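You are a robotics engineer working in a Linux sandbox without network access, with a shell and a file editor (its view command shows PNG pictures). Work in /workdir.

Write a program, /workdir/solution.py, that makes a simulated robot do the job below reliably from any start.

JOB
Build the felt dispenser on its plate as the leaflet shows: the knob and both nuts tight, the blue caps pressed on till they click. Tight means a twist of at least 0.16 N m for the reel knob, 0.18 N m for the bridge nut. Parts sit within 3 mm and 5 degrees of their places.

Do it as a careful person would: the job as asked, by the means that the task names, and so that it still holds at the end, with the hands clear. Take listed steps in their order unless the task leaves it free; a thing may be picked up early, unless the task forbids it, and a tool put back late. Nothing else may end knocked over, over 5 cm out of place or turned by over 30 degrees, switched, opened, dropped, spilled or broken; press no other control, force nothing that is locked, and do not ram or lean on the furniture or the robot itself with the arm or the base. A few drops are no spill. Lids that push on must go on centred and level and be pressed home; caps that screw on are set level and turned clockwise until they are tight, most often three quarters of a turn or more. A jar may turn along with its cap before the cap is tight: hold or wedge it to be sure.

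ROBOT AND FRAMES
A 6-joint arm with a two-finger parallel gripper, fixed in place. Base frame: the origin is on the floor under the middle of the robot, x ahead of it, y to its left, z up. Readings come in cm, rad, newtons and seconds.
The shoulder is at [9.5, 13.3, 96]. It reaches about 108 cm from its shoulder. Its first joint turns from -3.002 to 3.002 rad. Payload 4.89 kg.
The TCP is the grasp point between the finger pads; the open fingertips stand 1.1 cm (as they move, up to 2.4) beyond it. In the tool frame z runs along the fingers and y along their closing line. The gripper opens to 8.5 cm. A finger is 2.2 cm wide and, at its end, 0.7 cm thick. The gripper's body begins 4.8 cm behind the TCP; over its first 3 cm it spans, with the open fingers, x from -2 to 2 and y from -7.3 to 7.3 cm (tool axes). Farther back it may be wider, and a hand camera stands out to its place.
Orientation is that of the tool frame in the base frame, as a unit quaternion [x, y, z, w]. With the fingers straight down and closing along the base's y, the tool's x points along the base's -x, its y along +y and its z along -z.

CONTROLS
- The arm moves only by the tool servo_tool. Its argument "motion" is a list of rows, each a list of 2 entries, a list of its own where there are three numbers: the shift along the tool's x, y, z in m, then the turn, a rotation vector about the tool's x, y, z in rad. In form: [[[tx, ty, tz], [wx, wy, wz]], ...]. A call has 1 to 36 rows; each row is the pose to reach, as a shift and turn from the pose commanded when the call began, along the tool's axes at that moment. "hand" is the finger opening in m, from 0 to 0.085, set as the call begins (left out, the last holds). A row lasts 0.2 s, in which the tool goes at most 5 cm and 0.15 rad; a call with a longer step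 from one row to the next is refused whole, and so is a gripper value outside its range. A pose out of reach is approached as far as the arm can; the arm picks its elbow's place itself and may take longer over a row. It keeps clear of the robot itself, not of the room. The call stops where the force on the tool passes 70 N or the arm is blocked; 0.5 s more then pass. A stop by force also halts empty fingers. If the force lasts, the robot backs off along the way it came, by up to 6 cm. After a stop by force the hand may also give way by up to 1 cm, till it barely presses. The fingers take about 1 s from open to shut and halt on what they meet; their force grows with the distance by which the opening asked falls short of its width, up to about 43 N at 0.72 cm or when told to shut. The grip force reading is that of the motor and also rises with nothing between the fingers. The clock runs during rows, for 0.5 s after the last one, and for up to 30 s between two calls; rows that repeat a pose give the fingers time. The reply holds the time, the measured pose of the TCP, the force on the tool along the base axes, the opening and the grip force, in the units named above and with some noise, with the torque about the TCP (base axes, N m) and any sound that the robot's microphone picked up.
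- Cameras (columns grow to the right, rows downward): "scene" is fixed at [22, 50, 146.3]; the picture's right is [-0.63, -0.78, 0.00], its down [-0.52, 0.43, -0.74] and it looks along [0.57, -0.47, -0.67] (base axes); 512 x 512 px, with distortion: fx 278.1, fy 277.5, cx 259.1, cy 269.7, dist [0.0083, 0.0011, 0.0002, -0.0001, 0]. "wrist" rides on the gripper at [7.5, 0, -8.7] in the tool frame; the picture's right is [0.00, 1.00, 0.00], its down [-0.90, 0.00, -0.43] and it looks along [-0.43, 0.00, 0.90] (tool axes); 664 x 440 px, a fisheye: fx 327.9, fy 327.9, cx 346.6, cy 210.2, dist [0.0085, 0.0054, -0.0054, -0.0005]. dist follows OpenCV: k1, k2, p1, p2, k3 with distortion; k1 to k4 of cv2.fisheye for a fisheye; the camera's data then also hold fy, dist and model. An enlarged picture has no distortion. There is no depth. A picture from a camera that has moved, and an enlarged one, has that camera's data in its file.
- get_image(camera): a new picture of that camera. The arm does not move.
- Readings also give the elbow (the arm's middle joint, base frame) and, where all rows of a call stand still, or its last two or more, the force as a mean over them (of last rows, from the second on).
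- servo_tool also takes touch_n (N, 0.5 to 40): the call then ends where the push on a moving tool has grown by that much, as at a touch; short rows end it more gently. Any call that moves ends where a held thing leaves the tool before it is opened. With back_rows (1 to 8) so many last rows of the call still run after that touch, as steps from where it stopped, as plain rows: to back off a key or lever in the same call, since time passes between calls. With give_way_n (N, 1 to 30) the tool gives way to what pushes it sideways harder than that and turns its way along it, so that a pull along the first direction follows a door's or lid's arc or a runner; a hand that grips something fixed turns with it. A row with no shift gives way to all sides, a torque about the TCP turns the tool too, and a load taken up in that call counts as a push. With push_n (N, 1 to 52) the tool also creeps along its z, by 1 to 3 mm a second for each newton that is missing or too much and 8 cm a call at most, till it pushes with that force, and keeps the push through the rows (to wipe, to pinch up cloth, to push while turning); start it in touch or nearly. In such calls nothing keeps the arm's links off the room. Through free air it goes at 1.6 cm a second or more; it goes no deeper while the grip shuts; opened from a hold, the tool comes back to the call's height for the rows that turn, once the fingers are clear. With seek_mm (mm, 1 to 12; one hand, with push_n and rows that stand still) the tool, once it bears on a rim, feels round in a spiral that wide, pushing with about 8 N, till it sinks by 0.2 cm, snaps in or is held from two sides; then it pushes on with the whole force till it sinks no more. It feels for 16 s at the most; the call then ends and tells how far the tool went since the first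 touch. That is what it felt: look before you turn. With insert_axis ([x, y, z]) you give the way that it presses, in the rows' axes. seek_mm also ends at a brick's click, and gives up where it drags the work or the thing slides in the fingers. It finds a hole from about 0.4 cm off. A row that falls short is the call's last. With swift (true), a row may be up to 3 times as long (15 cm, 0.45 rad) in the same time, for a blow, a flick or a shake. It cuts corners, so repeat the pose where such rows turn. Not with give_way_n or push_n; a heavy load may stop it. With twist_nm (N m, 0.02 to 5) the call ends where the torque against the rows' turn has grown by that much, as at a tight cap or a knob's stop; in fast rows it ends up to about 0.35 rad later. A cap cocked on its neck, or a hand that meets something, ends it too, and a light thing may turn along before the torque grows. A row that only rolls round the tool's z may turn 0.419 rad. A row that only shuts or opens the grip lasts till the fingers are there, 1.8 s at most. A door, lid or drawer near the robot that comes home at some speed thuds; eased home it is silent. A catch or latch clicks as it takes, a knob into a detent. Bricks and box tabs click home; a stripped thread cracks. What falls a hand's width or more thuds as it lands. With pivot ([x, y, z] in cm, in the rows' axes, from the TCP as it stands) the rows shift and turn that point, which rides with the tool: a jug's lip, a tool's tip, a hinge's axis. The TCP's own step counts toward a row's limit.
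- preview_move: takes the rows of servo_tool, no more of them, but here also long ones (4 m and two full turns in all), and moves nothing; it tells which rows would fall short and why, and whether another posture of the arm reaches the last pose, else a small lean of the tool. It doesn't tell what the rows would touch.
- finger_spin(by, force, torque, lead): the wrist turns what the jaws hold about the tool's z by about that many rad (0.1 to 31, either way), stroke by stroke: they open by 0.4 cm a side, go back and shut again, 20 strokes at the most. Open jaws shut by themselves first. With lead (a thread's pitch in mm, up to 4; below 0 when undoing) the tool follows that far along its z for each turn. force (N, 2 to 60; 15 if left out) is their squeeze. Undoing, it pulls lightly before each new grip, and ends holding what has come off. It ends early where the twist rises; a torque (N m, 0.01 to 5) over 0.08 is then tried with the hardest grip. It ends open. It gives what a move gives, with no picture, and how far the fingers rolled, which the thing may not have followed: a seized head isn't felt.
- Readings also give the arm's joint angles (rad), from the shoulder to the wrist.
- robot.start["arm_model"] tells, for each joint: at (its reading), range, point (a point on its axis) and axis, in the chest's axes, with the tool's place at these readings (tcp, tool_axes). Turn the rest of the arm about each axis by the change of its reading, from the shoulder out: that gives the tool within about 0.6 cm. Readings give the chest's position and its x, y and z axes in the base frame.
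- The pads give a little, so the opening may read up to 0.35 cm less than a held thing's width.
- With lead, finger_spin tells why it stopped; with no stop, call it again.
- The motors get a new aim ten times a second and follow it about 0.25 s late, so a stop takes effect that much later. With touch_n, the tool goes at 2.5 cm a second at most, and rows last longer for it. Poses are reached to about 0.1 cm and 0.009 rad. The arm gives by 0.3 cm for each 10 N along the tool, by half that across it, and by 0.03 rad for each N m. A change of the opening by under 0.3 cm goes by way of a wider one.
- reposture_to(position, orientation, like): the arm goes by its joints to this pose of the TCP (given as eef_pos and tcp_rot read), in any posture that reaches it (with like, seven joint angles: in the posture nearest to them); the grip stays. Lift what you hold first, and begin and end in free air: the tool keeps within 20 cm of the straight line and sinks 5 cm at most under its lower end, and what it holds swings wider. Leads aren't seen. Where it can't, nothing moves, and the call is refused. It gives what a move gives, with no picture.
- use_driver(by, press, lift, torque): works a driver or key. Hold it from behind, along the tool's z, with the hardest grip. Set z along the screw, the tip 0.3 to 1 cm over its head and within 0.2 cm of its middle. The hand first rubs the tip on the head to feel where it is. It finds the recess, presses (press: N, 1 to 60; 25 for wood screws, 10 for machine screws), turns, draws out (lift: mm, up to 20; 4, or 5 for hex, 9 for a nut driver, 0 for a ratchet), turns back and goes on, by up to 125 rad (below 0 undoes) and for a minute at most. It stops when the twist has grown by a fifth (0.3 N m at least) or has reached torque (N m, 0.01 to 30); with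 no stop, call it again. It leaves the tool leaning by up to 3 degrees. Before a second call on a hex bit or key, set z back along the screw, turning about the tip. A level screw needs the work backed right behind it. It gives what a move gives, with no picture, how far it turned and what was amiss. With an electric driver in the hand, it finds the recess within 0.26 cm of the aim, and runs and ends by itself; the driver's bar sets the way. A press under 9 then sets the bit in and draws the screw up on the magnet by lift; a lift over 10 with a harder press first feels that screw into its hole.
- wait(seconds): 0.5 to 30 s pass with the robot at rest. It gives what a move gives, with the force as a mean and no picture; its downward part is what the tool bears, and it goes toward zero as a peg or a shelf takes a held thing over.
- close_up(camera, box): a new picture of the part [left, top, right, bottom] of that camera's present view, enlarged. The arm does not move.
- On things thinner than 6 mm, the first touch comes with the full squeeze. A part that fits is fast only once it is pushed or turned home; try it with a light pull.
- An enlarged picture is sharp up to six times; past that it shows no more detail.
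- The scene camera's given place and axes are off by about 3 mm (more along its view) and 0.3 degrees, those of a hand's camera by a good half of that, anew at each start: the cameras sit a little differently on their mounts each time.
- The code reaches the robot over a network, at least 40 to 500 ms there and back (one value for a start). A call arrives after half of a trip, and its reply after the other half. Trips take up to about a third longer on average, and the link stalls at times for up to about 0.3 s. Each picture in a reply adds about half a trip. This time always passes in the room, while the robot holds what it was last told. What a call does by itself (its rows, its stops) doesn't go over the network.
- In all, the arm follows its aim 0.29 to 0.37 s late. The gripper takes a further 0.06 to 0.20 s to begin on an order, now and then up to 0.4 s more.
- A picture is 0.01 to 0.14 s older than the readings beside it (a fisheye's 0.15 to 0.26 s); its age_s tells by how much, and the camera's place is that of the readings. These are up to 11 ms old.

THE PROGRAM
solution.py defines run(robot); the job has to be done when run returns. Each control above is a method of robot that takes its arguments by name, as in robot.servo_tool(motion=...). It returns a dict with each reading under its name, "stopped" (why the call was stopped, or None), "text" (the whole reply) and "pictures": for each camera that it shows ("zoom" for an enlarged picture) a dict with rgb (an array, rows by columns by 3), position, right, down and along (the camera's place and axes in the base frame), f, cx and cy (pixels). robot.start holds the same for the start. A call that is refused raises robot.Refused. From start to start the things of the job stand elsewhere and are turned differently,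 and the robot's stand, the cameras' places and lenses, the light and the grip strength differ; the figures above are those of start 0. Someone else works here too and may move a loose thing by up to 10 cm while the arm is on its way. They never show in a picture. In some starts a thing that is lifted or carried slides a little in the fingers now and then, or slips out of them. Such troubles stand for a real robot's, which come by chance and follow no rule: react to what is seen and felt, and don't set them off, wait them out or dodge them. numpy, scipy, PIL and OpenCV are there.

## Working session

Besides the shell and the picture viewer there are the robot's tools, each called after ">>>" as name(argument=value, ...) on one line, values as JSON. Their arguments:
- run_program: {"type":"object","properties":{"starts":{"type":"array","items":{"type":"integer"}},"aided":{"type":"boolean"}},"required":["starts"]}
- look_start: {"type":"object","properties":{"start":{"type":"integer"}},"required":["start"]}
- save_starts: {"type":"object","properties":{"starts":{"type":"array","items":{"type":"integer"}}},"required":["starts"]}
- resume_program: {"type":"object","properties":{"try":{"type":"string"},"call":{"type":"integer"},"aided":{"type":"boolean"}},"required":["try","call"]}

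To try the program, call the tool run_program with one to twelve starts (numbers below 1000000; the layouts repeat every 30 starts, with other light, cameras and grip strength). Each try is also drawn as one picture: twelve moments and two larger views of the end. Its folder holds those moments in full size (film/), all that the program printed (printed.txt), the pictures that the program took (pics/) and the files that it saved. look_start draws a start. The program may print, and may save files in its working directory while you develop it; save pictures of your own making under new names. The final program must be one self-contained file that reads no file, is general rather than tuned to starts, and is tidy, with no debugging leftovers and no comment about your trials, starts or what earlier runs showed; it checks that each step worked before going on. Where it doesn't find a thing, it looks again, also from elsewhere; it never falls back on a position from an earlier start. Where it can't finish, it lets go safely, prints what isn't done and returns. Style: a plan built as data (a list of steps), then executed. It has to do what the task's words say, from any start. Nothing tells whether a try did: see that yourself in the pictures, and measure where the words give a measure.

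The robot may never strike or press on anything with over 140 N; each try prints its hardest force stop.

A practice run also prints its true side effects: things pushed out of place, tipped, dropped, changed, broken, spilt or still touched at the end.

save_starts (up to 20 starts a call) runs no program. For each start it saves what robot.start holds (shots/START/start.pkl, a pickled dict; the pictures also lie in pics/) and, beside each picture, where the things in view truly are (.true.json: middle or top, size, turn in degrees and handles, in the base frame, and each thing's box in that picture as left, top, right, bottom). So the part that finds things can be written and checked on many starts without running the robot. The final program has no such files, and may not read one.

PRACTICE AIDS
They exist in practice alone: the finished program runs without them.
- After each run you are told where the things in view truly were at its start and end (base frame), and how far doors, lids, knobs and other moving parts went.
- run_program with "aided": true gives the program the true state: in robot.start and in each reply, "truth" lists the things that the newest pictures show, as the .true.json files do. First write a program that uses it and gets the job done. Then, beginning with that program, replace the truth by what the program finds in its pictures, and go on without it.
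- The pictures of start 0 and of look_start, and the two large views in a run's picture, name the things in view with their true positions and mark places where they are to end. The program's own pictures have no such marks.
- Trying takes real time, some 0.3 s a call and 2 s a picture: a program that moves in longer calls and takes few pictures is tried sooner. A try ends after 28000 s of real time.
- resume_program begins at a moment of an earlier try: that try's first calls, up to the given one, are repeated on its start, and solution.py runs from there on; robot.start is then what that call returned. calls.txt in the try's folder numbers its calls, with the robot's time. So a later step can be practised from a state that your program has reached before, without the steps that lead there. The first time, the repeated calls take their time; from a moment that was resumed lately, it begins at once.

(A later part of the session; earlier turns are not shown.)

```bash
cd /workdir && cat src/40_hand.py src/50_arm.py src/60_cell.py
```

```text
# --------------------------------------------------------------------------
# The hand's shape, and what is in its way
# --------------------------------------------------------------------------

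LEAFLET_HALF_WIDTH, LEAFLET_DEPTH, LEAFLET_HEIGHT = 20.8, 14.9, 25.9


def tip_reach(opening):
    """How far the fingertips stand beyond the TCP."""
    return 2.42 - 5.715 + np.sqrt(5.715**2 - (opening / 2 - 0.5)**2)


def hand_boxes(opening):
    """Rows of x range, |y| range and lowest z in the tool frame; the boxes go on upward."""
    y, tip = opening / 2, tip_reach(opening)
    return np.array([(-1.1, 1.1, y, y + 0.8, tip),
                     (-1.1, 1.1, y, y + 1.5, tip - 1.3),
                     (-1.5, 1.5, y, y + 3.0, tip - 3.6),
                     (-2.0, 2.0, y, min(y + 4.5, 7.3), tip - 5.7),
                     (-2.0, 2.0, 0, 7.3, -4.8),
                     (-3.8, 3.8, 0, 4.5, -7.8),
                     (2.0, 10.5, 0, 1.8, -7.6),
                     (-6.0, 6.0, 0, 6.0, -14.0)])


def hand_corners(boxes):
    return np.vstack([block((x0, x1), (-y1, y1), (z,)) for x0, x1, _, y1, z in boxes])


def hand_solids(tcp, opening):
    """The parts of the hand that its own camera sees."""
    return [tcp(block((x0, x1), (side * y0, side * y1), (-6.0, z)))
            for x0, x1, y0, y1, z in hand_boxes(opening)[:5] for side in (-1, 1)]


def clearance(tcp, boxes, points):
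    """The least distance between the hand's boxes and obstacle points."""
    points = tcp.inv()(points)
    points = points[(abs(points[:, 0]) < 13) & (abs(points[:, 1]) < 10) & (points[:, 2] < boxes[:, 4].max() + 2)]
    if not len(points):
        return 2.0
    x, y, z = points.T[:, :, None]
    dx = np.maximum(np.maximum(boxes[:, 0] - x, x - boxes[:, 1]), 0)
    dy = np.maximum(np.maximum(boxes[:, 2] - abs(y), abs(y) - boxes[:, 3]), 0)
    return float(np.sqrt((dx**2 + dy**2 + np.maximum(z - boxes[:, 4], 0)**2).min()))


def skin(solids, pitch=0.7):
    """Points on the tops and sides of convex solids, taken as upright prisms."""
    points = [np.zeros((0, 3))]
    for solid in solids:
        hull = cv2.convexHull(solid[:, :2].astype(np.float32))[:, 0].astype(float)
        ahead = np.roll(hull, -1, 0)
        grid = np.stack(np.meshgrid(*[np.arange(low, high, pitch) for low, high
                                      in zip(hull.min(0), hull.max(0))]), -1).reshape(-1, 1, 2)
        side = (ahead - hull)[:, 0] * (grid - hull)[..., 1] - (ahead - hull)[:, 1] * (grid - hull)[..., 0]
        inner = grid[(side >= 0).all(1) | (side <= 0).all(1), 0]
        border = np.vstack([np.linspace(a, b, int(np.linalg.norm(b - a) / pitch) + 1, endpoint=False)
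                            for a, b in zip(hull, ahead)])
        low, high = solid[:, 2].min(), solid[:, 2].max()
        layers = [(inner, high), (border, high)]
        layers += [(border[::2], z) for z in np.linspace(low, high, int(high - low) + 1, endpoint=False)]
        points += [np.c_[flat, np.full(len(flat), z)] for flat, z in layers]
    return np.vstack(points)


def leaflet_points(leaflet):
    x, t = np.meshgrid(np.linspace(-1, 1, 30) * (LEAFLET_HALF_WIDTH + 0.5), np.linspace(0, 1, 22))
    face = np.c_[x.ravel(), LEAFLET_DEPTH * t.ravel() - 0.3, LEAFLET_HEIGHT * t.ravel() + 0.3]
    return leaflet(np.vstack([face, face[::3] * [1, 1.3, 0.01]]))


class BenchMap:
    """The bench top as several pictures show it from above."""
    CELL = 0.5

    def __init__(self, views, frame):
        self.frame = frame
        sums = 0
        for view in views:
            colour = bench_colour(view)
            log, seen, self.points = map_from_above(view, frame, (75, 50), self.CELL)
            if colour is not None:
                sums = sums + seen * np.array([np.ones(seen.shape), colour_match(log - colour, "bench"),
                                               colour_match(log - colour, "white")])
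        self.green, self.white = (sums[1:] / np.maximum(sums[0], 1)).astype(np.float32)
        self.outline = cv2.convexHull(
            self.points[ndimage.binary_opening(self.green > 0.6, iterations=3)][:, :2].astype(np.float32))

    def depth_inside(self, point):
        return cv2.pointPolygonTest(self.outline, (float(point[0]), float(point[1])), True)

    def leaflet(self):
        """The pose of the middle of the leaflet's lower edge, y pointing to its back, or None."""
        x, y = np.meshgrid(*[np.arange(-26, 26.1, self.CELL)] * 2)
        best = (0.25, None)
        for yaw in np.radians(np.arange(-50, 51, 2.0)):
            u, v = x * np.cos(yaw) + y * np.sin(yaw), y * np.cos(yaw) - x * np.sin(yaw)
            sheet = (abs(u) < LEAFLET_HALF_WIDTH) & (v > 0) & (v < 2)
            around = (abs(u) < LEAFLET_HALF_WIDTH + 4) & (v > -2) & (v < 2) & ~sheet
            score = (cv2.filter2D(self.white, -1, sheet / sheet.sum())
                     * cv2.filter2D(self.green, -1, around / around.sum()))
            if score.max() > best[0]:
                best = (score.max(), Pose(self.points.reshape(-1, 3)[score.argmax()],
                                          self.frame.R @ rot_z(yaw)))
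        return best[1]
# --------------------------------------------------------------------------
# The arm. A heading is the level direction in which the hand camera looks.
# --------------------------------------------------------------------------

FINGERS_DOWN = np.diag([-1.0, 1.0, -1.0])
CAMERA_ON_TOOL = Pose([7.5, 0, -8.7], Rotation.from_matrix(
    [[0, -0.9028, -0.43], [1, 0, 0], [0, -0.43, 0.9028]]).as_matrix())
CLEAR_ROW = 128


def tool_pose(position, heading, pitch=0.0):
    return Pose(position, rot_z(heading) @ rot_of([0, -pitch, 0]) @ FINGERS_DOWN)


def bearing(position):
    return float(np.arctan2(position[1], position[0]))


def heading_of(pose):
    """The tool's heading, counted the way the wrist reaches it."""
    centre = bearing(pose.p) - 0.2
    return centre + wrap(np.arctan2(-pose.R[0, 1], pose.R[1, 1]) - centre)


def pitch_of(pose):
    return float(np.arctan2(pose.R[:, 2] @ rot_z(heading_of(pose))[:, 0], -pose.R[2, 2]))


def between(start, end, step=4.2, turn=0.13):
    """Poses on the way from one to another; the wrist turns within its range."""
    h0, h1 = heading_of(start), heading_of(end)
    lean0 = rot_z(-h0) @ start.R
    lean = Rotation.from_matrix(rot_z(-h1) @ end.R @ lean0.T).as_rotvec()
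    count = int(np.ceil(max(np.linalg.norm(end.p - start.p) / step,
                            np.hypot(h1 - h0, np.linalg.norm(lean)) / turn, 1e-6)))
    return [Pose(start.p + t * (end.p - start.p), rot_z(h0 + t * (h1 - h0)) @ rot_of(t * lean) @ lean0)
            for t in np.arange(1, count + 1) / count]


class Reach:
    """How far the arm can stretch, from the robot's own model of it."""

    def __init__(self, start):
        model = start["arm_model"]
        base, shoulder, _, elbow, wrist, cross, flange = np.array(model["point"], float)
        side = np.array(model["axis"][1], float)

        def in_plane(v):
            return np.linalg.norm(v - (v @ side) * side)

        self.base = base + start["chest position"]
        self.length = in_plane(elbow - shoulder) + in_plane(wrist - elbow)
        self.aside = (cross - base) @ side
        along = np.array(model["tool_axes"][2], float)
        self.hand = (np.array(model["tcp"]) - cross) @ along
        self.link = np.linalg.norm(np.cross(flange - cross, along))

    def spare(self, pose):
        """How much further the upper arm and forearm could stretch at this pose."""
        along = pose.R[:, 2]
        cross = pose.p - self.hand * along - self.base
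        turn = bearing(cross) - np.arcsin(min(self.aside / max(np.hypot(*cross[:2]), 1e-6), 1))
        side = np.array([-np.sin(turn), np.cos(turn), 0])
        wrist = cross - self.aside * side - self.link * unit(np.cross(along, side))
        return self.length - 1.2 - np.linalg.norm(wrist)

    def limited(self, pose):
        """The pose, drawn in toward the robot as far as it has to be."""
        for _ in range(4):
            lack = -self.spare(pose)
            if lack > 0:
                pose = pose.shifted(-1.1 * lack * unit((pose.p - self.base) * [1, 1, 0]))
        return pose


class Arm:
    """The robot's controls, with poses in the base frame as the hand camera gives it."""

    def __init__(self, robot):
        self.robot = robot
        self.lens = robot.start["pictures"]["wrist"]
        self.reach = Reach(robot.start)
        self.mount = Pose([0, 0, 0])
        self.offset = np.zeros(3)
        self.twist = np.eye(3)
        self.heard = ""
        self.note(robot.start)
        self.align(self.lens)

    def note(self, reply):
        self.reply = reply
        self.reading = Pose(reply["eef_pos"], Rotation.from_quat(reply["tcp_rot"]).as_matrix())
        self.opening = float(reply["opening"])
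        self.force = np.array(reply["wrist_force"], float)
        self.heard += " ".join(line for line in reply["text"].splitlines() if line.startswith("heard"))
        return reply

    @property
    def tcp(self):
        return Pose(self.reading.p + self.offset, self.twist @ self.reading.R)

    def align(self, picture):
        """Ties the pose readings to the hand camera's place."""
        tcp = View(picture).given * CAMERA_ON_TOOL.inv()
        self.offset = tcp.p - self.reading.p
        self.twist = tcp.R @ self.reading.R.T

    def follow(self, poses, **options):
        """Runs through poses, one a row; stops at the first call that is stopped."""
        base = self.tcp
        for first in range(0, len(poses), 36):
            steps = [base.inv() * pose for pose in poses[first:first + 36]]
            rows = [[(step.p / 100).tolist(), Rotation.from_matrix(step.R).as_rotvec().tolist()]
                    for step in steps]
            if self.note(self.robot.servo_tool(motion=rows, **options))["stopped"]:
                break
            base = base * steps[-1]
        return self.reply

    def move(self, *goals, step=4.2, rest=2, opening=None, **options):
        poses = [self.tcp]
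        for goal in goals:
            poses += [self.reach.limited(pose) for pose in between(poses[-1], goal, step)]
        if opening is not None:
            options["hand"] = float(np.clip(opening, 0, 8.5)) / 100
        return self.follow(poses[1:] + poses[-1:] * rest, **options)

    def wide_view(self):
        picture = self.robot.get_image(camera="wrist")["pictures"]["wrist"]
        self.align(picture)
        return View(picture, self.mount)

    def close_view(self, point, radius):
        """An enlarged picture of a ball of that radius around a point."""
        camera = self.tcp * CAMERA_ON_TOOL
        lens = View(self.lens)
        height, width = lens.rgb.shape[:2]
        half = np.clip(lens.f * np.arctan2(radius, np.linalg.norm(point - camera.p)), 55, height // 2 - 1)
        u, v = np.clip(lens.project(point, camera), half, [width - half, height - half])
        box = [int(u - half), int(v - half), int(u + half), int(v + half)]
        picture = self.robot.close_up(camera="wrist", box=box)["pictures"]["zoom"]
        self.align(picture)
        return View(picture, self.mount)

    def viewpoint(self, point, distance, heading, pitch=0.0):
        """The tool's pose that sees a point clear of the fingers; it leans if the point is far."""
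        ray = unit(np.array([0, np.tan((CLEAR_ROW - self.lens["cy"]) / self.lens["f"]), 1]))
        for extra in np.arange(0, 0.7, 0.05):
            facing = heading + min(extra / 0.15, 1) * wrap(bearing(point) - heading)
            camera = tool_pose([0, 0, 0], facing, pitch + extra) * CAMERA_ON_TOOL
            pose = tool_pose(point - distance * (camera.R @ ray) - camera.p, facing, pitch + extra)
            if self.reach.spare(pose) > 0:
                break
        return pose

    def set_fingers(self, opening):
        return self.follow([self.tcp], hand=float(np.clip(opening, 0, 8.5)) / 100)

    def holds(self, width):
        return self.opening > width - 0.6 and "left the tool" not in (self.reply["stopped"] or "")

    def home_in(self, goal, tolerance=0.05, tries=3):
        """Moves to a pose and corrects what the arm misses it by."""
        for _ in range(tries):
            miss = goal.inv() * self.tcp
            if np.linalg.norm(miss([0, 0, 3.0])[:2]) < tolerance and abs(miss.p[2]) < 2 * tolerance:
                break
            self.move(goal, rest=1)
# --------------------------------------------------------------------------
# The work cell: what stands where, and how the hand gets about
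# --------------------------------------------------------------------------

class Unfinished(Exception):
    """The job cannot be carried on."""


class Lost(Exception):
    """The part has left the fingers."""


SURVEY_STATIONS = [(-42, -3), (-42, 20), (-14, 20), (14, 20), (42, 20), (42, -3), (14, -3), (-14, -3)]
# Looks at the plate: place along it, distance, heading against the bench's, pitch.
PLATE_LOOKS = [(0, 42, 0, 0), (-6, 20, 0, 0), (-2, 28, -1.3, 0.3), (8, 22, -1.3, 0),
               (6, 22, 0, 0.4), (3, 28, 1.3, 0.3), (4, 24, 2.1, 0)]


class Cell:
    def __init__(self, arm):
        self.arm = arm
        self.plate = None
        self.fixed = np.zeros((0, 3))
        self.loose = []
        self.built = []

    @property
    def level(self):
        return self.plate.p[2] - PLATE_ABOVE_BENCH

    def explore(self):
        """Finds the plate, the leaflet and the parts, and calibrates the hand camera."""
        arm = self.arm
        self.plate = self.find_plate_roughly()
        self.heading = wrap(self.plate.yaw + np.pi / 2)
        self.frame = self.plate.shifted([0, 0, -PLATE_ABOVE_BENCH])
        pictures = [self.view_bench(self.frame([*at, 0]), 45, 19).picture for at in SURVEY_STATIONS]
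        self.bench = BenchMap([View(picture) for picture in pictures], self.frame)
        leaflet = self.bench.leaflet()
        DBG("leaflet", leaflet and self.frame.inv()(leaflet.p).round(1), leaflet and round(wrap(leaflet.yaw - self.frame.yaw), 2))
        self.leaflet = leaflet_points(leaflet) if leaflet else np.zeros((0, 3))
        self.fixed = np.vstack([skin(plate_solids(self.plate)), self.leaflet])
        self.measure_plate()
        self.fixed = np.vstack([skin(plate_solids(self.plate)), self.leaflet])
        for picture in pictures:
            self.take_in(View(picture, arm.mount), forget=False)
        DBG("loose", [(s.kind.name, round(s.score, 2)) for s in self.loose])

    def find_plate_roughly(self):
        """Tries the scene camera, then the hand camera from several places."""
        arm = self.arm
        view = View(arm.robot.start["pictures"]["scene"])
        middle = find_bench(view)
        facing = bearing(arm.tcp.p if middle is None else middle)
        for turn in (None, 0.0, 0.5, -0.5, 1.0, -1.0):
            if turn is not None:
                point = rot_z(facing + turn) @ [65, 0, BENCH_HEIGHT_GUESS]
                self.travel(arm.viewpoint(point, 50, facing + turn), opening=8.5)
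                view = arm.wide_view()
                middle = find_bench(view)
            plate = None if middle is None else find_plate(view, middle)
            if plate:
                return plate if plate.R[:2, 1] @ plate.p[:2] > 0 else plate.nudged([0, 0, 0, 0, 0, np.pi])
        raise Unfinished("the plate was not found")

    def measure_plate(self):
        arm, pictures = self.arm, []
        for along, distance, turn, pitch in PLATE_LOOKS:
            point = self.frame([along, 0, PLATE_ABOVE_BENCH + 1.5])
            self.travel(arm.viewpoint(point, distance, self.heading + turn, pitch))
            pictures.append(arm.close_view(point, 0.45 * distance).picture)
            if len(pictures) == 1:
                rough = find_plate(View(pictures[0]), self.plate.p) or self.plate
                fits = [fit_plate(pictures, rough.nudged([0, 0, 0, 0, 0, flip]), arm.mount,
                                  (0.8, 0.4, 0.2, 0.1), False) for flip in (0, np.pi)]
                self.plate = max(fits, key=lambda fit: fit[2])[0]
        self.plate, arm.mount, share = fit_plate(pictures, self.plate, arm.mount, (0.2, 0.1, 0.05, 0.03), True)
        DBG("plate", self.plate.p.round(3), round(self.plate.yaw, 4), arm.mount.p.round(3), Rotation.from_matrix(arm.mount.R).as_rotvec().round(4), round(share, 2))
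        if share < 0.55:
            raise Unfinished("the plate's posts could not be made out")

    def obstacles(self, without=None):
        things = [thing for thing in self.loose + self.built if thing is not without]
        return np.vstack([self.fixed, skin([solid for thing in things for solid in thing.solids])])

    def route(self, goal, boxes, step, extra):
        """Poses that lead up, across and down to a goal, only as high as the things on the way demand."""
        start, reach, points = self.arm.tcp, self.arm.reach, self.obstacles()
        if len(points):
            floor = self.level + max([1.0] + [thing.kind.height for thing in self.loose]) + 0.8
        else:
            floor = BENCH_HEIGHT_GUESS + LEAFLET_HEIGHT + 6
        way, heights = [start] + between(start, goal, step / 2, 0.065), []
        for pose in way:
            lowest = (hand_corners(boxes) @ pose.R[2]).min()
            height = max(floor - lowest, min(start.p[2], goal.p[2]))
            while clearance(reach.limited(Pose([*pose.p[:2], height], pose.R)), boxes, points) < 1.2:
                height += 0.5
            heights.append(height + extra)
        apart = abs(np.arange(len(way))[:, None] - np.arange(len(way)))
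        heights = (np.array(heights) - np.maximum(apart - 2, 0) * 0.45 * step).max(1)
        heights = np.maximum(heights, np.maximum(start.p[2] - apart[0] * 0.45 * step,
                                                 goal.p[2] - apart[-1] * 0.45 * step))
        way = [Pose([*pose.p[:2], height], pose.R) for pose, height in zip(way, heights)]
        rising = way[:1] * 2 if way[0].p[2] > start.p[2] + 0.1 else []
        sinking = [way[-1], goal] if way[-1].p[2] > goal.p[2] + 0.1 else []
        return rising, way[2:-1:2] + way[-1:] + sinking

    def travel(self, goal, load=None, opening=None):
        """Goes to a pose; `load` is the kind of the part held and its pose in the hand."""
        arm, step = self.arm, 3.0 if load else 4.2
        boxes = np.vstack([hand_boxes(arm.opening), hand_boxes(arm.opening if opening is None else opening)])
        if load:
            shape = load[1](np.vstack(load[0].solids))
            boxes = np.vstack([boxes, (shape[:, 0].min(), shape[:, 0].max(), 0,
                                       abs(shape[:, 1]).max(), shape[:, 2].max())])
        for extra in (0, 8):
            rising, across = self.route(goal, boxes, step, extra)
            if rising and opening is not None and opening > arm.opening + 0.2:
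                arm.move(*rising, rest=0)
                rising = []
            arm.move(*rising, *across, step=1.05 * step, opening=opening)
            if load and not arm.holds(load[0].width):
                raise Lost
            if not arm.reply["stopped"]:
                return
        raise Unfinished("the arm's way is blocked")

    def view_bench(self, point, distance, radius):
        self.travel(self.arm.viewpoint(point, distance, self.heading), opening=8.5)
        return self.arm.close_view(point, radius)

    def hidden_in(self, view):
        """Solids that hide the bench in a picture of the hand camera."""
        return (plate_solids(self.plate) + hand_solids(view.given * CAMERA_ON_TOOL.inv(), 8.5)
                + [solid for thing in self.built for solid in thing.solids])

    def wanted(self):
        done = [thing.kind for thing in self.built]
        return [kind for kind in KINDS if done.count(kind) < sum(step.kind is kind for step in PLAN)]

    def take_in(self, view, forget=True):
        """Brings the list of loose parts up to date with a picture; gives those that it shows."""
        colour = bench_colour(view)
        if colour is None:
            return []
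        hidden = self.hidden_in(view)
        colours = Colours(view, colour, hidden)
        found = []
        for kind in self.wanted():
            for seen in colours.find(kind, self.level):
                if seen.score > 0.25 and self.bench.depth_inside(seen.pose.p) > 0:
                    pose, share = fit_part([view], kind, seen.pose, resting_freedom(kind, seen.pose),
                                           (0.15, 0.07, 0.04), hidden)
                    if share > (0.42 if seen.score > 0.6 else 0.62):
                        found.append(Sighting(kind, pose, share * seen.score**0.25))
        found = distinct(found)
        if forget:
            def in_sight(thing):
                uv = view.project(np.vstack(thing.solids))
                return view.inside(uv, 8).all() and sample(colours.known, uv).mean() > 0.8
            kept = [old for old in self.loose if not in_sight(old) and not any(overlap(old, new) for new in found)]
            self.loose = found + kept
        else:
            self.loose = distinct(self.loose + found)
        return found

    def find(self, kind):
        """A fresh sighting of a loose part of this kind."""
        for _ in range(3):
            for old in sorted((s for s in self.loose if s.kind is kind), key=lambda s: -s.score):
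                seen = [s for s in self.take_in(self.view_bench(old.middle, 32, 12.5)) if s.kind is kind]
                if seen:
                    return min(seen, key=lambda s: np.linalg.norm(s.middle - old.middle))
            DBG("lost", kind.name)
            for at in SURVEY_STATIONS:
                if any(s.kind is kind for s in self.take_in(self.view_bench(self.frame([*at, 0]), 45, 19))):
                    break
            else:
                break
        raise Unfinished(f"no {kind.name} was found")

    def look_for_dropped(self, kind):
        self.take_in(self.view_bench(self.arm.tcp.p * [1, 1, 0] + up(self.level), 40, 18))


def resting_freedom(kind, pose):
    """How a part may shift and turn, in its own axes, while it rests as it does."""
    vertical = abs(pose.R[2]).round()
    return np.r_[0.3 * (1 - vertical), 0.3 * vertical * [1, 1, kind.period > 0]]


def overlap(a, b):
    reach = max(min(thing.kind.radius, 2.0 if thing.kind.period > 2 else 9) for thing in (a, b))
    return np.linalg.norm(a.pose.p[:2] - b.pose.p[:2]) < reach + 0.5


def distinct(sightings):
    """Of sightings that claim the same spot, the best."""
    kept = []
    for sighting in sorted(sightings, key=lambda s: -s.score):
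        if not any(overlap(sighting, other) for other in kept):
            kept.append(sighting)
    return kept
```

```bash
cd /workdir && cat src/70_plan.py src/80_handler.py src/90_builder.py
```

```text
# --------------------------------------------------------------------------
# The plan
# --------------------------------------------------------------------------

# panel: of the leaflet; place: on the plate; seat: height of the part's foot there; entry: height
# at which it meets its post; turn: its direction on the plate; finish: what makes it fast;
# torque: the twist (N m) that it is screwed to.
Step = namedtuple("Step", "panel kind place seat entry turn finish torque", defaults=(None, None, None))


def onto(panel, kind, post, seat, **more):
    return Step(panel, kind, POSTS[post].at, seat, POSTS[post].height, **more)


PLAN = [
    onto(2, RATCHET, "spindle", 0.0),
    onto(3, PAWL, "pawl pin", 0.0, turn=np.radians(162.8)),
    onto(4, FLANGE, "spindle", 2.0),
    onto(5, FELT, "spindle", 2.3),
    onto(6, FLANGE, "spindle", 4.6),
    onto(7, KNOB, "spindle", 7.2, finish="screw", torque=0.235),
    onto(8, PINCH, "front axle", 1.9),
    onto(8, KNURLED, "rear axle", 1.9),
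    onto(9, SPACER, "rear stud", 0.0),
    onto(9, SPACER, "front stud", 0.0),
    Step(10, BAR, (5.5, 0.0), 5.0, POSTS["rear stud"].height, turn=np.pi / 2),
    onto(11, NUT, "rear stud", 6.2, finish="screw", torque=0.245),
    onto(11, NUT, "front stud", 6.2, finish="screw", torque=0.245),
    onto(12, GUIDE, "rear guide axle", 1.9),
    onto(12, GUIDE, "right guide axle", 1.9),
    onto(13, CAP, "rear guide axle", 5.0, finish="press"),
    onto(13, CAP, "right guide axle", 5.0, finish="press"),
]


# --------------------------------------------------------------------------
# Grips
# --------------------------------------------------------------------------

WRIST_RANGE = 2.6
FINGER_GAP = 1.2
# A part that is not upright is taken at one of these pitches and set down at the other.
TURNING_PITCHES = (0.6, 0.6 - np.pi / 2)

# heading, pitch: of the tool; along, rise: of the pads from their usual place; gap: how much wider
# than the part the fingers stand.
Grip = namedtuple("Grip", "heading pitch along rise gap", defaults=(0.0, 0.0, 0.0, FINGER_GAP))


def up(height):
    return np.array([0, 0, height], float)


def backed(pose, distance):
    """The tool's pose, drawn back along the fingers."""
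    return pose.nudged([0, 0, -distance, 0, 0, 0])


def standoff(kind):
    return kind.height - kind.tips + 3.5


def grip_pose(thing, grip):
    """The tool's pose for taking hold of a part."""
    kind = thing.kind
    if not thing.upright:
        return turning_grip_pose(thing, grip)
    pad = thing.pose.p + rot_z(grip.heading) @ [grip.along, 0, kind.tips + grip.rise + 0.6 + 0.6 * abs(grip.pitch)]
    return backed(tool_pose(pad, grip.heading, grip.pitch), tip_reach(kind.width) - 0.6)


def turning_grip_pose(thing, grip):
    """A slanting grip whose fingertips clear the bench both now and after a quarter turn."""
    kind, shape = thing.kind, np.vstack(thing.solids)
    tips = backed(tool_pose(thing.pose(up((kind.tips + kind.height) / 2)), grip.heading, grip.pitch), -0.9)
    lean = rot_z(grip.heading) @ [-np.sign(grip.pitch), 0, 0]
    for way, pitch in ((up(1), grip.pitch), (lean, sum(TURNING_PITCHES) - grip.pitch)):
        margin = kind.tips - 0.15 if way @ thing.pose.R[:, 2] > 0.7 else 0.25
        lowest = (shape @ way).min() + margin + 1.1 * abs(np.sin(pitch))
        tips = tips.shifted(max(lowest - tips.p @ way, 0) * way)
    return backed(tips, tip_reach(kind.width))


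def fit_to_install(step, grip):
    """Whether a part held so can go straight to its place."""
    return not grip.pitch and abs(grip.along) <= 3 and not (step.finish and (grip.along or grip.rise))


def grip_choices(step, thing):
    """Ways to take a part: their costs, lowest first, the grips, and the headings that suit them."""
    kind, around = step.kind, np.arange(72) * np.pi / 36
    if not thing.upright:
        return list(turning_choices(thing, around))
    headings = thing.pose.yaw + (np.array([0, np.pi]) if kind is BAR else around)
    alongs = (0, -1.5, 1.5, -3, 3, -5.5, 5.5) if kind is BAR else (0, -0.5, 0.5)
    rises = {0, float(np.clip(kind.height - kind.tips - 1.0, 0, 0.8))}
    choices = []
    for way in itertools.product((0, 0.12, 0.24, 0.36, 0.48, 0.6, -0.12, -0.24), alongs, rises, (FINGER_GAP, 0.7)):
        grip = Grip(0.0, *way)
        cost = (0.2 * (not fit_to_install(step, grip)) + 0.4 * abs(grip.pitch) + 0.2 * grip.rise
                + 0.15 * abs(grip.along) / alongs[-1] + 0.3 * (FINGER_GAP - grip.gap))
        choices.append((cost, grip, headings))
    return sorted(choices, key=lambda choice: choice[0])


def turning_choices(thing, around):
    axis = thing.pose.R[:, 2]
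    for cost, gap in ((0.0, 1.6), (0.2, 0.8)):
        for pitch in TURNING_PITCHES:
            turns = around if axis[2] < -0.7 else np.array([0, np.pi] if thing.kind.reversible else [0])
            yield cost, Grip(0.0, pitch, gap=gap), bearing(-pitch * axis + 1e-9) + turns


def wrist_turn(pose):
    """How far the wrist is turned from the middle of its range, counterclockwise from above."""
    return heading_of(pose) - bearing(pose.p) + 0.2


def finger_room(kind, gap=FINGER_GAP):
    """The boxes that the hand fills from open to shut."""
    return np.vstack([hand_boxes(kind.width)[:4], hand_boxes(kind.width + gap)])


# --------------------------------------------------------------------------
# Taking, carrying and laying down parts
# --------------------------------------------------------------------------

class Handler:
    def __init__(self, robot):
        self.robot = robot
        self.arm = Arm(robot)
        self.cell = Cell(self.arm)
        self.held = None  # the kind of the part in the hand, and its pose in the tool frame

    def seat_of(self, step):
        return self.cell.plate * Pose([*step.place, step.seat], rot_z(step.turn or 0.0))

    def best_placing(self, step, held, points):
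        """The roomiest tool pose that seats a part held so, and its rating."""
        seat, boxes = self.seat_of(step), finger_room(step.kind)
        boxes = boxes[boxes[:, 2] > 0] if step.kind is RATCHET else boxes
        least_turn = -0.5 if step.finish == "screw" else -WRIST_RANGE
        turns = np.arange(0, 2 * np.pi - 0.01, np.pi / 36 if step.turn is None else step.kind.period)
        poses = [seat.nudged([0, 0, 0, 0, 0, turn]) * held.inv() for turn in turns]
        rated = [(min(clearance(pose, boxes, points), 0.5)
                  - 0.1 * abs(wrap(heading_of(pose) - self.cell.heading)), pose)
                 for pose in poses if least_turn <= wrist_turn(pose) <= WRIST_RANGE]
        return max(rated, key=lambda r: r[0], default=(-9, None))

    def plan_grip(self, step, thing, failed):
        """The plainest grip that leaves the hand room, unlike those that have failed; or None."""
        kind, reach = thing.kind, self.arm.reach
        all_points = self.cell.obstacles(without=thing)
        points = all_points[np.hypot(*(all_points - thing.pose.p)[:, :2].T) < 30]
        best = (-9, None)
        for cost, way, headings in grip_choices(step, thing):
            if best[0] > 0.5 - cost:
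                break
            boxes = finger_room(kind, way.gap)
            for heading in headings:
                grip = way._replace(heading=heading)
                pose = grip_pose(thing, grip)
                rating = 0.6 - cost - 0.03 * abs(wrap(heading - bearing(pose.p)))
                rating -= sum(0.6 for old in failed if old.pitch == grip.pitch and abs(wrap(old.heading - heading)) < 0.3)
                if kind is KNOB and thing.upright:
                    rating += 0.04 * np.cos(6 * (heading - thing.pose.yaw)) - 0.04
                if (rating < best[0] or abs(wrist_turn(pose)) > (WRIST_RANGE if grip.pitch > -0.5 else 1.7)
                        or min(reach.spare(pose.shifted(up(z))) for z in (0, 3)) < 0):
                    continue
                room = clearance(pose, boxes, points)
                if grip.pitch and room > 0.1:
                    start = backed(pose, standoff(kind))
                    room = min([room] + [clearance(start.shifted(up(z)), boxes, points) for z in (2, 4, 6)])
                if room < 0.1:
                    continue
                rating += min(room - 0.6, 0)
                if kind is PAWL and rating > best[0] and fit_to_install(step, grip):
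                    arm_in_sight = np.cos(heading - thing.pose.yaw) < -0.6
                    rating += self.best_placing(step, pose.inv() * thing.pose, all_points)[0] - 0.6 + 0.25 * arm_in_sight
                if rating > best[0]:
                    best = (rating, grip)
        DBG("grip", kind.name, self.cell.frame.inv()(thing.pose.p)[:2].round(1), round(best[0], 2), best[1] and np.round(best[1], 2), "" if thing.upright else "TILT %.1f" % thing.pose.tilt)
        return best[1]

    def take(self, thing, grip):
        """Takes hold of a loose part; False if that did not work."""
        arm, cell, kind = self.arm, self.cell, thing.kind
        cell.travel(arm.reach.limited(backed(grip_pose(thing, grip), standoff(kind))), opening=kind.width + grip.gap)
        view = arm.close_view(thing.middle, max(kind.radius, kind.height / 2) + 1.2)
        pose, share = fit_part([view], kind, thing.pose, resting_freedom(kind, thing.pose),
                               hidden=hand_solids(arm.tcp, arm.opening))
        DBG(" near", (pose.p - thing.pose.p)[:2].round(2), round(share, 2))
        if share < 0.4:
            return False
        if kind is BAR or abs(pose.R[2, 2]) < 0.5:
            grip = grip._replace(heading=grip.heading + (pose * thing.pose.inv()).yaw)
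        goal = grip_pose(Sighting(kind, pose, share), grip)
        if not self.close_on(Sighting(kind, pose, share), goal):
            arm.set_fingers(kind.width + grip.gap)
            arm.move(backed(goal, standoff(kind)))
            return False
        cell.loose = [other for other in cell.loose if other is not thing]
        if grip.pitch:
            arm.move(backed(goal, standoff(kind)), rest=0)
            self.check_hold()
        return True

    def close_on(self, thing, goal):
        """Feels its way down to a grip and shuts the fingers; False if they meet something else."""
        arm, kind = self.arm, thing.kind
        if arm.move(backed(goal, standoff(kind) - 2.5), goal, step=0.5, rest=1, touch_n=10)["stopped"]:
            DBG(" touched", (arm.tcp.p - goal.p).round(2))
            return False
        arm.home_in(goal, 0.08, 2)
        arm.set_fingers(0)
        held = arm.tcp.inv() * thing.pose
        DBG(" closed", arm.opening, arm.reply["gripper_force"], held.p.round(2), arm.force)
        if abs(arm.opening - kind.width) > 0.3:
            return False
        held.p[1] = 0
        self.held = (kind, held)
        return True

    def check_hold(self):
        if not self.arm.holds(self.held[0].width):
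            raise Lost

    def look_at_held(self):
        """Measures how the part sits in the hand; False if it cannot be made out."""
        arm, (kind, held) = self.arm, self.held
        view = arm.close_view((arm.tcp * held)(up(kind.height / 2)), min(kind.radius, 4.5) + 1.2)
        hidden = hand_solids(arm.tcp, arm.opening + 0.1)
        freedom = [0.3, 0.3, 0.3, 0.05, 0.05, 0.3 * (kind.period > 0)]
        pose, share = fit_part([view], kind, arm.tcp * held, freedom, hidden=hidden)
        if share < 0.8:
            pads = Pose(up(tip_reach(kind.width) - 0.6))
            for x, z, turn in itertools.product((0, -0.4, 0.4), (0, -0.5, 0.5), (0, -0.12, 0.12)):
                start = arm.tcp * pads.nudged([x, 0, z, 0, turn, 0]) * pads.inv() * held
                other, met = fit_part([view], kind, start, freedom, hidden=hidden)
                if met > share + 0.03:
                    pose, share = other, met
        seen = arm.tcp.inv() * pose
        DBG("   held", (seen.p - held.p).round(2), np.degrees(Rotation.from_matrix(seen.R @ held.R.T).as_rotvec()).round(1), round(share, 2), arm.opening)
        if share < 0.55:
            return False
        self.held = (kind, seen)
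        return True

    def let_go(self):
        arm, kind = self.arm, self.held[0]
        self.held = None
        arm.set_fingers(kind.width + FINGER_GAP)
        arm.move(arm.tcp.shifted(up(standoff(kind))))

    def set_aside(self):
        """Puts the held part on a free spot of the bench; one that is not upright gets a quarter turn."""
        arm, cell, (kind, held) = self.arm, self.cell, self.held
        now = Sighting(kind, arm.tcp * held, 2.0)
        pitch, turn = pitch_of(arm.tcp), heading_of(arm.tcp) - bearing(now.pose.p)
        if not now.upright:
            pitch, turn = sum(TURNING_PITCHES) - pitch, 0.0
        points = cell.obstacles()
        spots = cell.bench.points[::4, ::4].reshape(-1, 3) * [1, 1, 0] + up(cell.level)
        room = np.minimum(cKDTree(points[:, :2]).query(spots[:, :2])[0],
                          [cell.bench.depth_inside(spot) - 4 for spot in spots])
        away = np.hypot(*(spots - arm.reach.base)[:, :2].T)
        rating = np.minimum(room - kind.radius, 4) - 0.05 * np.linalg.norm(spots - now.pose.p, axis=1)
        for spot in spots[np.argsort(-rating + 99 * ((away < 42) | (away > 84)))]:
            tool = tool_pose([0, 0, 0], bearing(spot) + turn, pitch)
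            part = now._replace(pose=tool * held)
            shift = spot - [*part.middle[:2], np.vstack(part.solids)[:, 2].min()]
            goal = tool.shifted(shift)
            if arm.reach.spare(goal.shifted(up(4))) > 0 and clearance(goal, finger_room(kind), points) > 1.0:
                break
        DBG(" aside", cell.frame.inv()(spot).round(1), round(pitch, 2))
        cell.travel(goal.shifted(up(1.5)), self.held)
        arm.move(goal.shifted(up(-1.0)), step=0.3, rest=0, touch_n=4)
        DBG(" laid", (arm.tcp.p - goal.p).round(2))
        self.let_go()
        cell.loose.append(now._replace(pose=part.pose.shifted(shift)))

    def fetch(self, step):
        """Ends with the step's part upright in the hand."""
        failed = []
        for _ in range(10):
            thing = self.cell.find(step.kind)
            grip = self.plan_grip(step, thing, failed)
            if grip is None:
                break
            if not self.take(thing, grip):
                failed.append(grip)
            elif fit_to_install(step, grip):
                return
            else:
                self.set_aside()
        raise Unfinished(f"the {step.kind.name} could not be picked up")


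# --------------------------------------------------------------------------
# Building
# --------------------------------------------------------------------------

THREAD_PITCH_MM = 1.25
THREAD_LENGTH = 0.75
SEATED = 0.2


class Builder(Handler):
    def bring(self, step):
        """Brings the held part over its post; False if it sits too badly in the hand for that."""
        goal = self.best_placing(step, self.held[1], self.cell.obstacles())[1]
        if goal is None:
            return False
        above = up(step.entry - step.seat)
        self.cell.travel(goal.shifted(above + up(1.0)), self.held)
        if not self.look_at_held() or (goal * self.held[1]).tilt > (0.04 if step.finish else 0.06):
            return False
        goal = self.aim(step).shifted(above + up(0.4))
        self.arm.move(goal, rest=1)
        self.arm.home_in(goal, 0.07, 2)
        DBG(" hover", round(heading_of(goal) - self.cell.heading, 2), (self.arm.tcp.p - goal.p).round(2))
        self.check_hold()
        return True

    def aim(self, step):
        """The tool's pose, turned as little as may be from the present one, that seats the held part."""
        held, seat, tool = self.held[1], self.seat_of(step), self.arm.tcp
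        part = tool * held
        turn = wrap(part.yaw - seat.yaw, step.kind.period) if step.turn is not None else 0.0
        goal = tool_pose(tool.p, heading_of(tool) - turn)
        if (goal * held).tilt > 0.012:
            return Pose(seat.p, rot_z(part.yaw - turn)) * held.inv()
        return goal.shifted(seat.p - (goal * held).p)

    def lower(self, step):
        """Lowers the part over its post, feeling for the way where it is caught."""
        arm, goal = self.arm, self.aim(step)
        for spiral in (0, 2, 3, 4):
            if spiral:
                arm.follow([arm.tcp] * 10, push_n=10, seek_mm=spiral)
                DBG(" seek", (arm.tcp.p - goal.p).round(2), arm.force, TEXT(arm.reply))
            if not spiral or arm.tcp.p[2] - goal.p[2] > SEATED:
                arm.move(goal.shifted(up(-0.15)), step=0.35, rest=0, touch_n=14 if spiral else 10)
                DBG(" down", (arm.tcp.p - goal.p).round(2), arm.force, bool(arm.reply["stopped"]))
            self.check_hold()
            if SEATED < arm.tcp.p[2] - goal.p[2] < 1.0 and self.look_at_held():
                goal.p[2] = self.aim(step).p[2]
            if arm.tcp.p[2] - goal.p[2] < SEATED:
                return True
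        return False

    def press(self, step):
        """Sets a cap on its axle and pushes, ever harder, until it clicks."""
        arm = self.arm
        arm.heard = ""
        self.lower(step)
        for force in (20, 30, 42):
            if "snap" in arm.heard:
                break
            arm.follow([arm.tcp] * 8, push_n=force)
            DBG(" press", arm.force, TEXT(arm.reply))
            self.check_hold()
        return "snap" in arm.heard

    def start_thread(self, step):
        """Turns the part onto its thread under a light push, until it withstands a light pull."""
        arm, seat = self.arm, self.seat_of(step)

        def turned_by(angle):
            turns = np.linspace(0, angle, int(abs(angle) / 0.13) + 2)[1:]
            return [seat.nudged([0, 0, 0, 0, 0, turn]) * seat.inv() * arm.tcp for turn in turns]

        for _ in range(3):
            goal = self.aim(step)
            arm.move(goal, step=0.25, rest=0, touch_n=6)
            DBG(" touch", (arm.tcp.p - goal.p).round(2), arm.force)
            self.check_hold()
            angle = min(wrist_turn(arm.tcp) + WRIST_RANGE, 2.6)
            arm.follow(turned_by(-angle), push_n=6)
            DBG(" turn", round(angle, 2), round(arm.tcp.p[2] - goal.p[2], 2), arm.force, TEXT(arm.reply))
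            self.check_hold()
            low = arm.tcp
            arm.move(low.shifted(up(0.55)), step=0.3, rest=2)
            DBG(" pull", round(arm.tcp.p[2] - low.p[2], 2), arm.force)
            self.check_hold()
            if arm.tcp.p[2] - low.p[2] < 0.12:
                return True
            arm.follow(turned_by(angle))
        return False

    def screw(self, step):
        """Screws a part down until it is tight."""
        arm, kind = self.arm, step.kind
        if not self.start_thread(step):
            return False
        arm.set_fingers(kind.width + FINGER_GAP)
        rolled = 2.0
        for _ in range(6):
            left = max(THREAD_LENGTH - rolled / (2 * np.pi) * THREAD_PITCH_MM / 10, 0)
            part = Sighting(kind, self.seat_of(step).shifted(up(left)), 1.0)
            arm.home_in(grip_pose(part, Grip(heading_of(arm.tcp))), 0.07, 2)
            reply = arm.note(self.robot.finger_spin(by=30, torque=step.torque, lead=THREAD_PITCH_MM, force=15))
            DBG(" spin", (arm.tcp.p - grip_pose(part, Grip(0)).p + up(left)).round(2), arm.opening, TEXT(reply))
            self.check_hold()
            rolled += reply["fingers rolled"]
            if reply["stopped"]:
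                felt = re.search(r"at about ([\d.]+) N m", reply["stopped"])
                if "torque asked for" in reply["stopped"] or felt and float(felt[1]) >= 0.88 * step.torque:
                    return True
        return False

    def inspect(self, step, from_here):
        """The step's part as it is seen on its post, or None."""
        arm, cell, kind, seat = self.arm, self.cell, step.kind, self.seat_of(step)
        middle = seat(up(kind.height / 2))
        rises = np.arange(0, step.entry - step.seat + 0.3, 0.4)
        turns = {KNOB.name: np.arange(4) * np.pi / 12, PAWL.name: (0, -0.15, 0.15)}.get(kind.name, (0,))
        best = Sighting(kind, seat, 0.0)
        for side in (None, 0.0, -1.2, 1.2)[not from_here:]:
            if side is not None:
                cell.travel(arm.viewpoint(middle, 22, cell.heading + side), opening=8.5)
            view = arm.close_view(middle, min(kind.radius, 5) + 1.2 + (side is not None) * rises[-1] / 3)
            hidden = hand_solids(arm.tcp, arm.opening)
            for rise, turn in itertools.product(rises, turns):
                pose, share = fit_part([view], kind, seat.nudged([0, 0, rise, 0, 0, turn]),
                                       [0.04, 0.04, 0.3, 0, 0, 0.3 * (kind.period > 0)], hidden=hidden)
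                if share > best.score and -SEATED - 0.1 < pose.p[2] - seat.p[2] < rise + 0.5:
                    best = Sighting(kind, pose, share)
                if best.score > 0.8:
                    break
            DBG(" check", (seat.inv() * best.pose).p.round(2), round(np.degrees(wrap(best.pose.yaw - seat.yaw)), 1), round(best.score, 2))
            if best.score > (0.55 if self.in_place(step, best) else 0.7):
                break
        return best if best.score > 0.55 else None

    def in_place(self, step, thing):
        miss = self.seat_of(step).inv() * thing.pose
        return miss.p[2] < SEATED + 0.05 and (step.turn is None or abs(wrap(miss.yaw, step.kind.period)) < 0.035)

    def retake(self, step, thing):
        """Takes hold again of a part that is on its post but not yet right."""
        kind, seat = step.kind, self.seat_of(step)
        held = grip_pose(Sighting(kind, seat, 1.0), Grip(seat.yaw + np.pi)).inv() * seat
        goal = self.best_placing(step, held, self.cell.obstacles())[1].shifted(up(thing.pose.p[2] - seat.p[2]))
        self.cell.built.append(thing)
        self.cell.travel(backed(goal, standoff(kind)), opening=kind.width + FINGER_GAP)
        self.cell.built.pop()
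        if self.close_on(thing, goal):
            return True
        self.arm.set_fingers(kind.width + FINGER_GAP)
        self.arm.move(backed(goal, standoff(kind)))
        return False

    def attempt(self, step, on_post):
        """One try at getting the step's part in place and fast; True if it felt so."""
        if on_post:
            if not self.retake(step, on_post):
                return False
        else:
            self.fetch(step)
            for _ in range(3):
                if self.bring(step):
                    break
                self.set_aside()
                self.fetch(step)
            else:
                raise Unfinished(f"the {step.kind.name} could not be held straight")
        done = {None: self.lower, "screw": self.screw, "press": self.press}[step.finish](step)
        DBG(" done", done)
        self.let_go()
        return done

    def carry_out(self, step):
        on_post = None
        for _ in range(6):
            try:
                done = self.attempt(step, on_post)
            except Lost:
                DBG(" LOST at", self.cell.frame.inv()(self.arm.tcp.p).round(1), self.arm.opening, TEXT(self.arm.reply))
                done, self.held = False, None
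                self.cell.look_for_dropped(step.kind)
            on_post = self.inspect(step, done)
            if on_post and self.in_place(step, on_post) and (done or not step.finish):
                self.cell.built.append(on_post._replace(pose=self.seat_of(step)))
                return
        raise Unfinished(f"the {step.kind.name} could not be put in its place")

    def withdraw(self):
        """Lays down what is still held, and lifts the hand clear."""
        arm = self.arm
        if self.held:
            try:
                entry = max(post.height for post in POSTS.values())
                arm.move(arm.tcp.shifted(up(entry)), step=0.5, touch_n=10)
                self.set_aside()
            except (Lost, Unfinished):
                arm.set_fingers(arm.opening + FINGER_GAP)
        arm.move(arm.tcp.shifted(up(12)))


def run(robot):
    builder = Builder(robot)
    try:
        builder.cell.explore()
        for step in PLAN:
            SNAP(builder)
            builder.carry_out(step)
        print("The felt dispenser is built.")
    except (Unfinished, robot.Refused) as reason:
        DBG("Unfinished", reason)
        left = PLAN[len(builder.cell.built):]
        print(f"Stopped: {reason}. Not done:", ", ".join(f"{step.kind.name} (panel {step.panel})" for step in left))
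    builder.withdraw()
```

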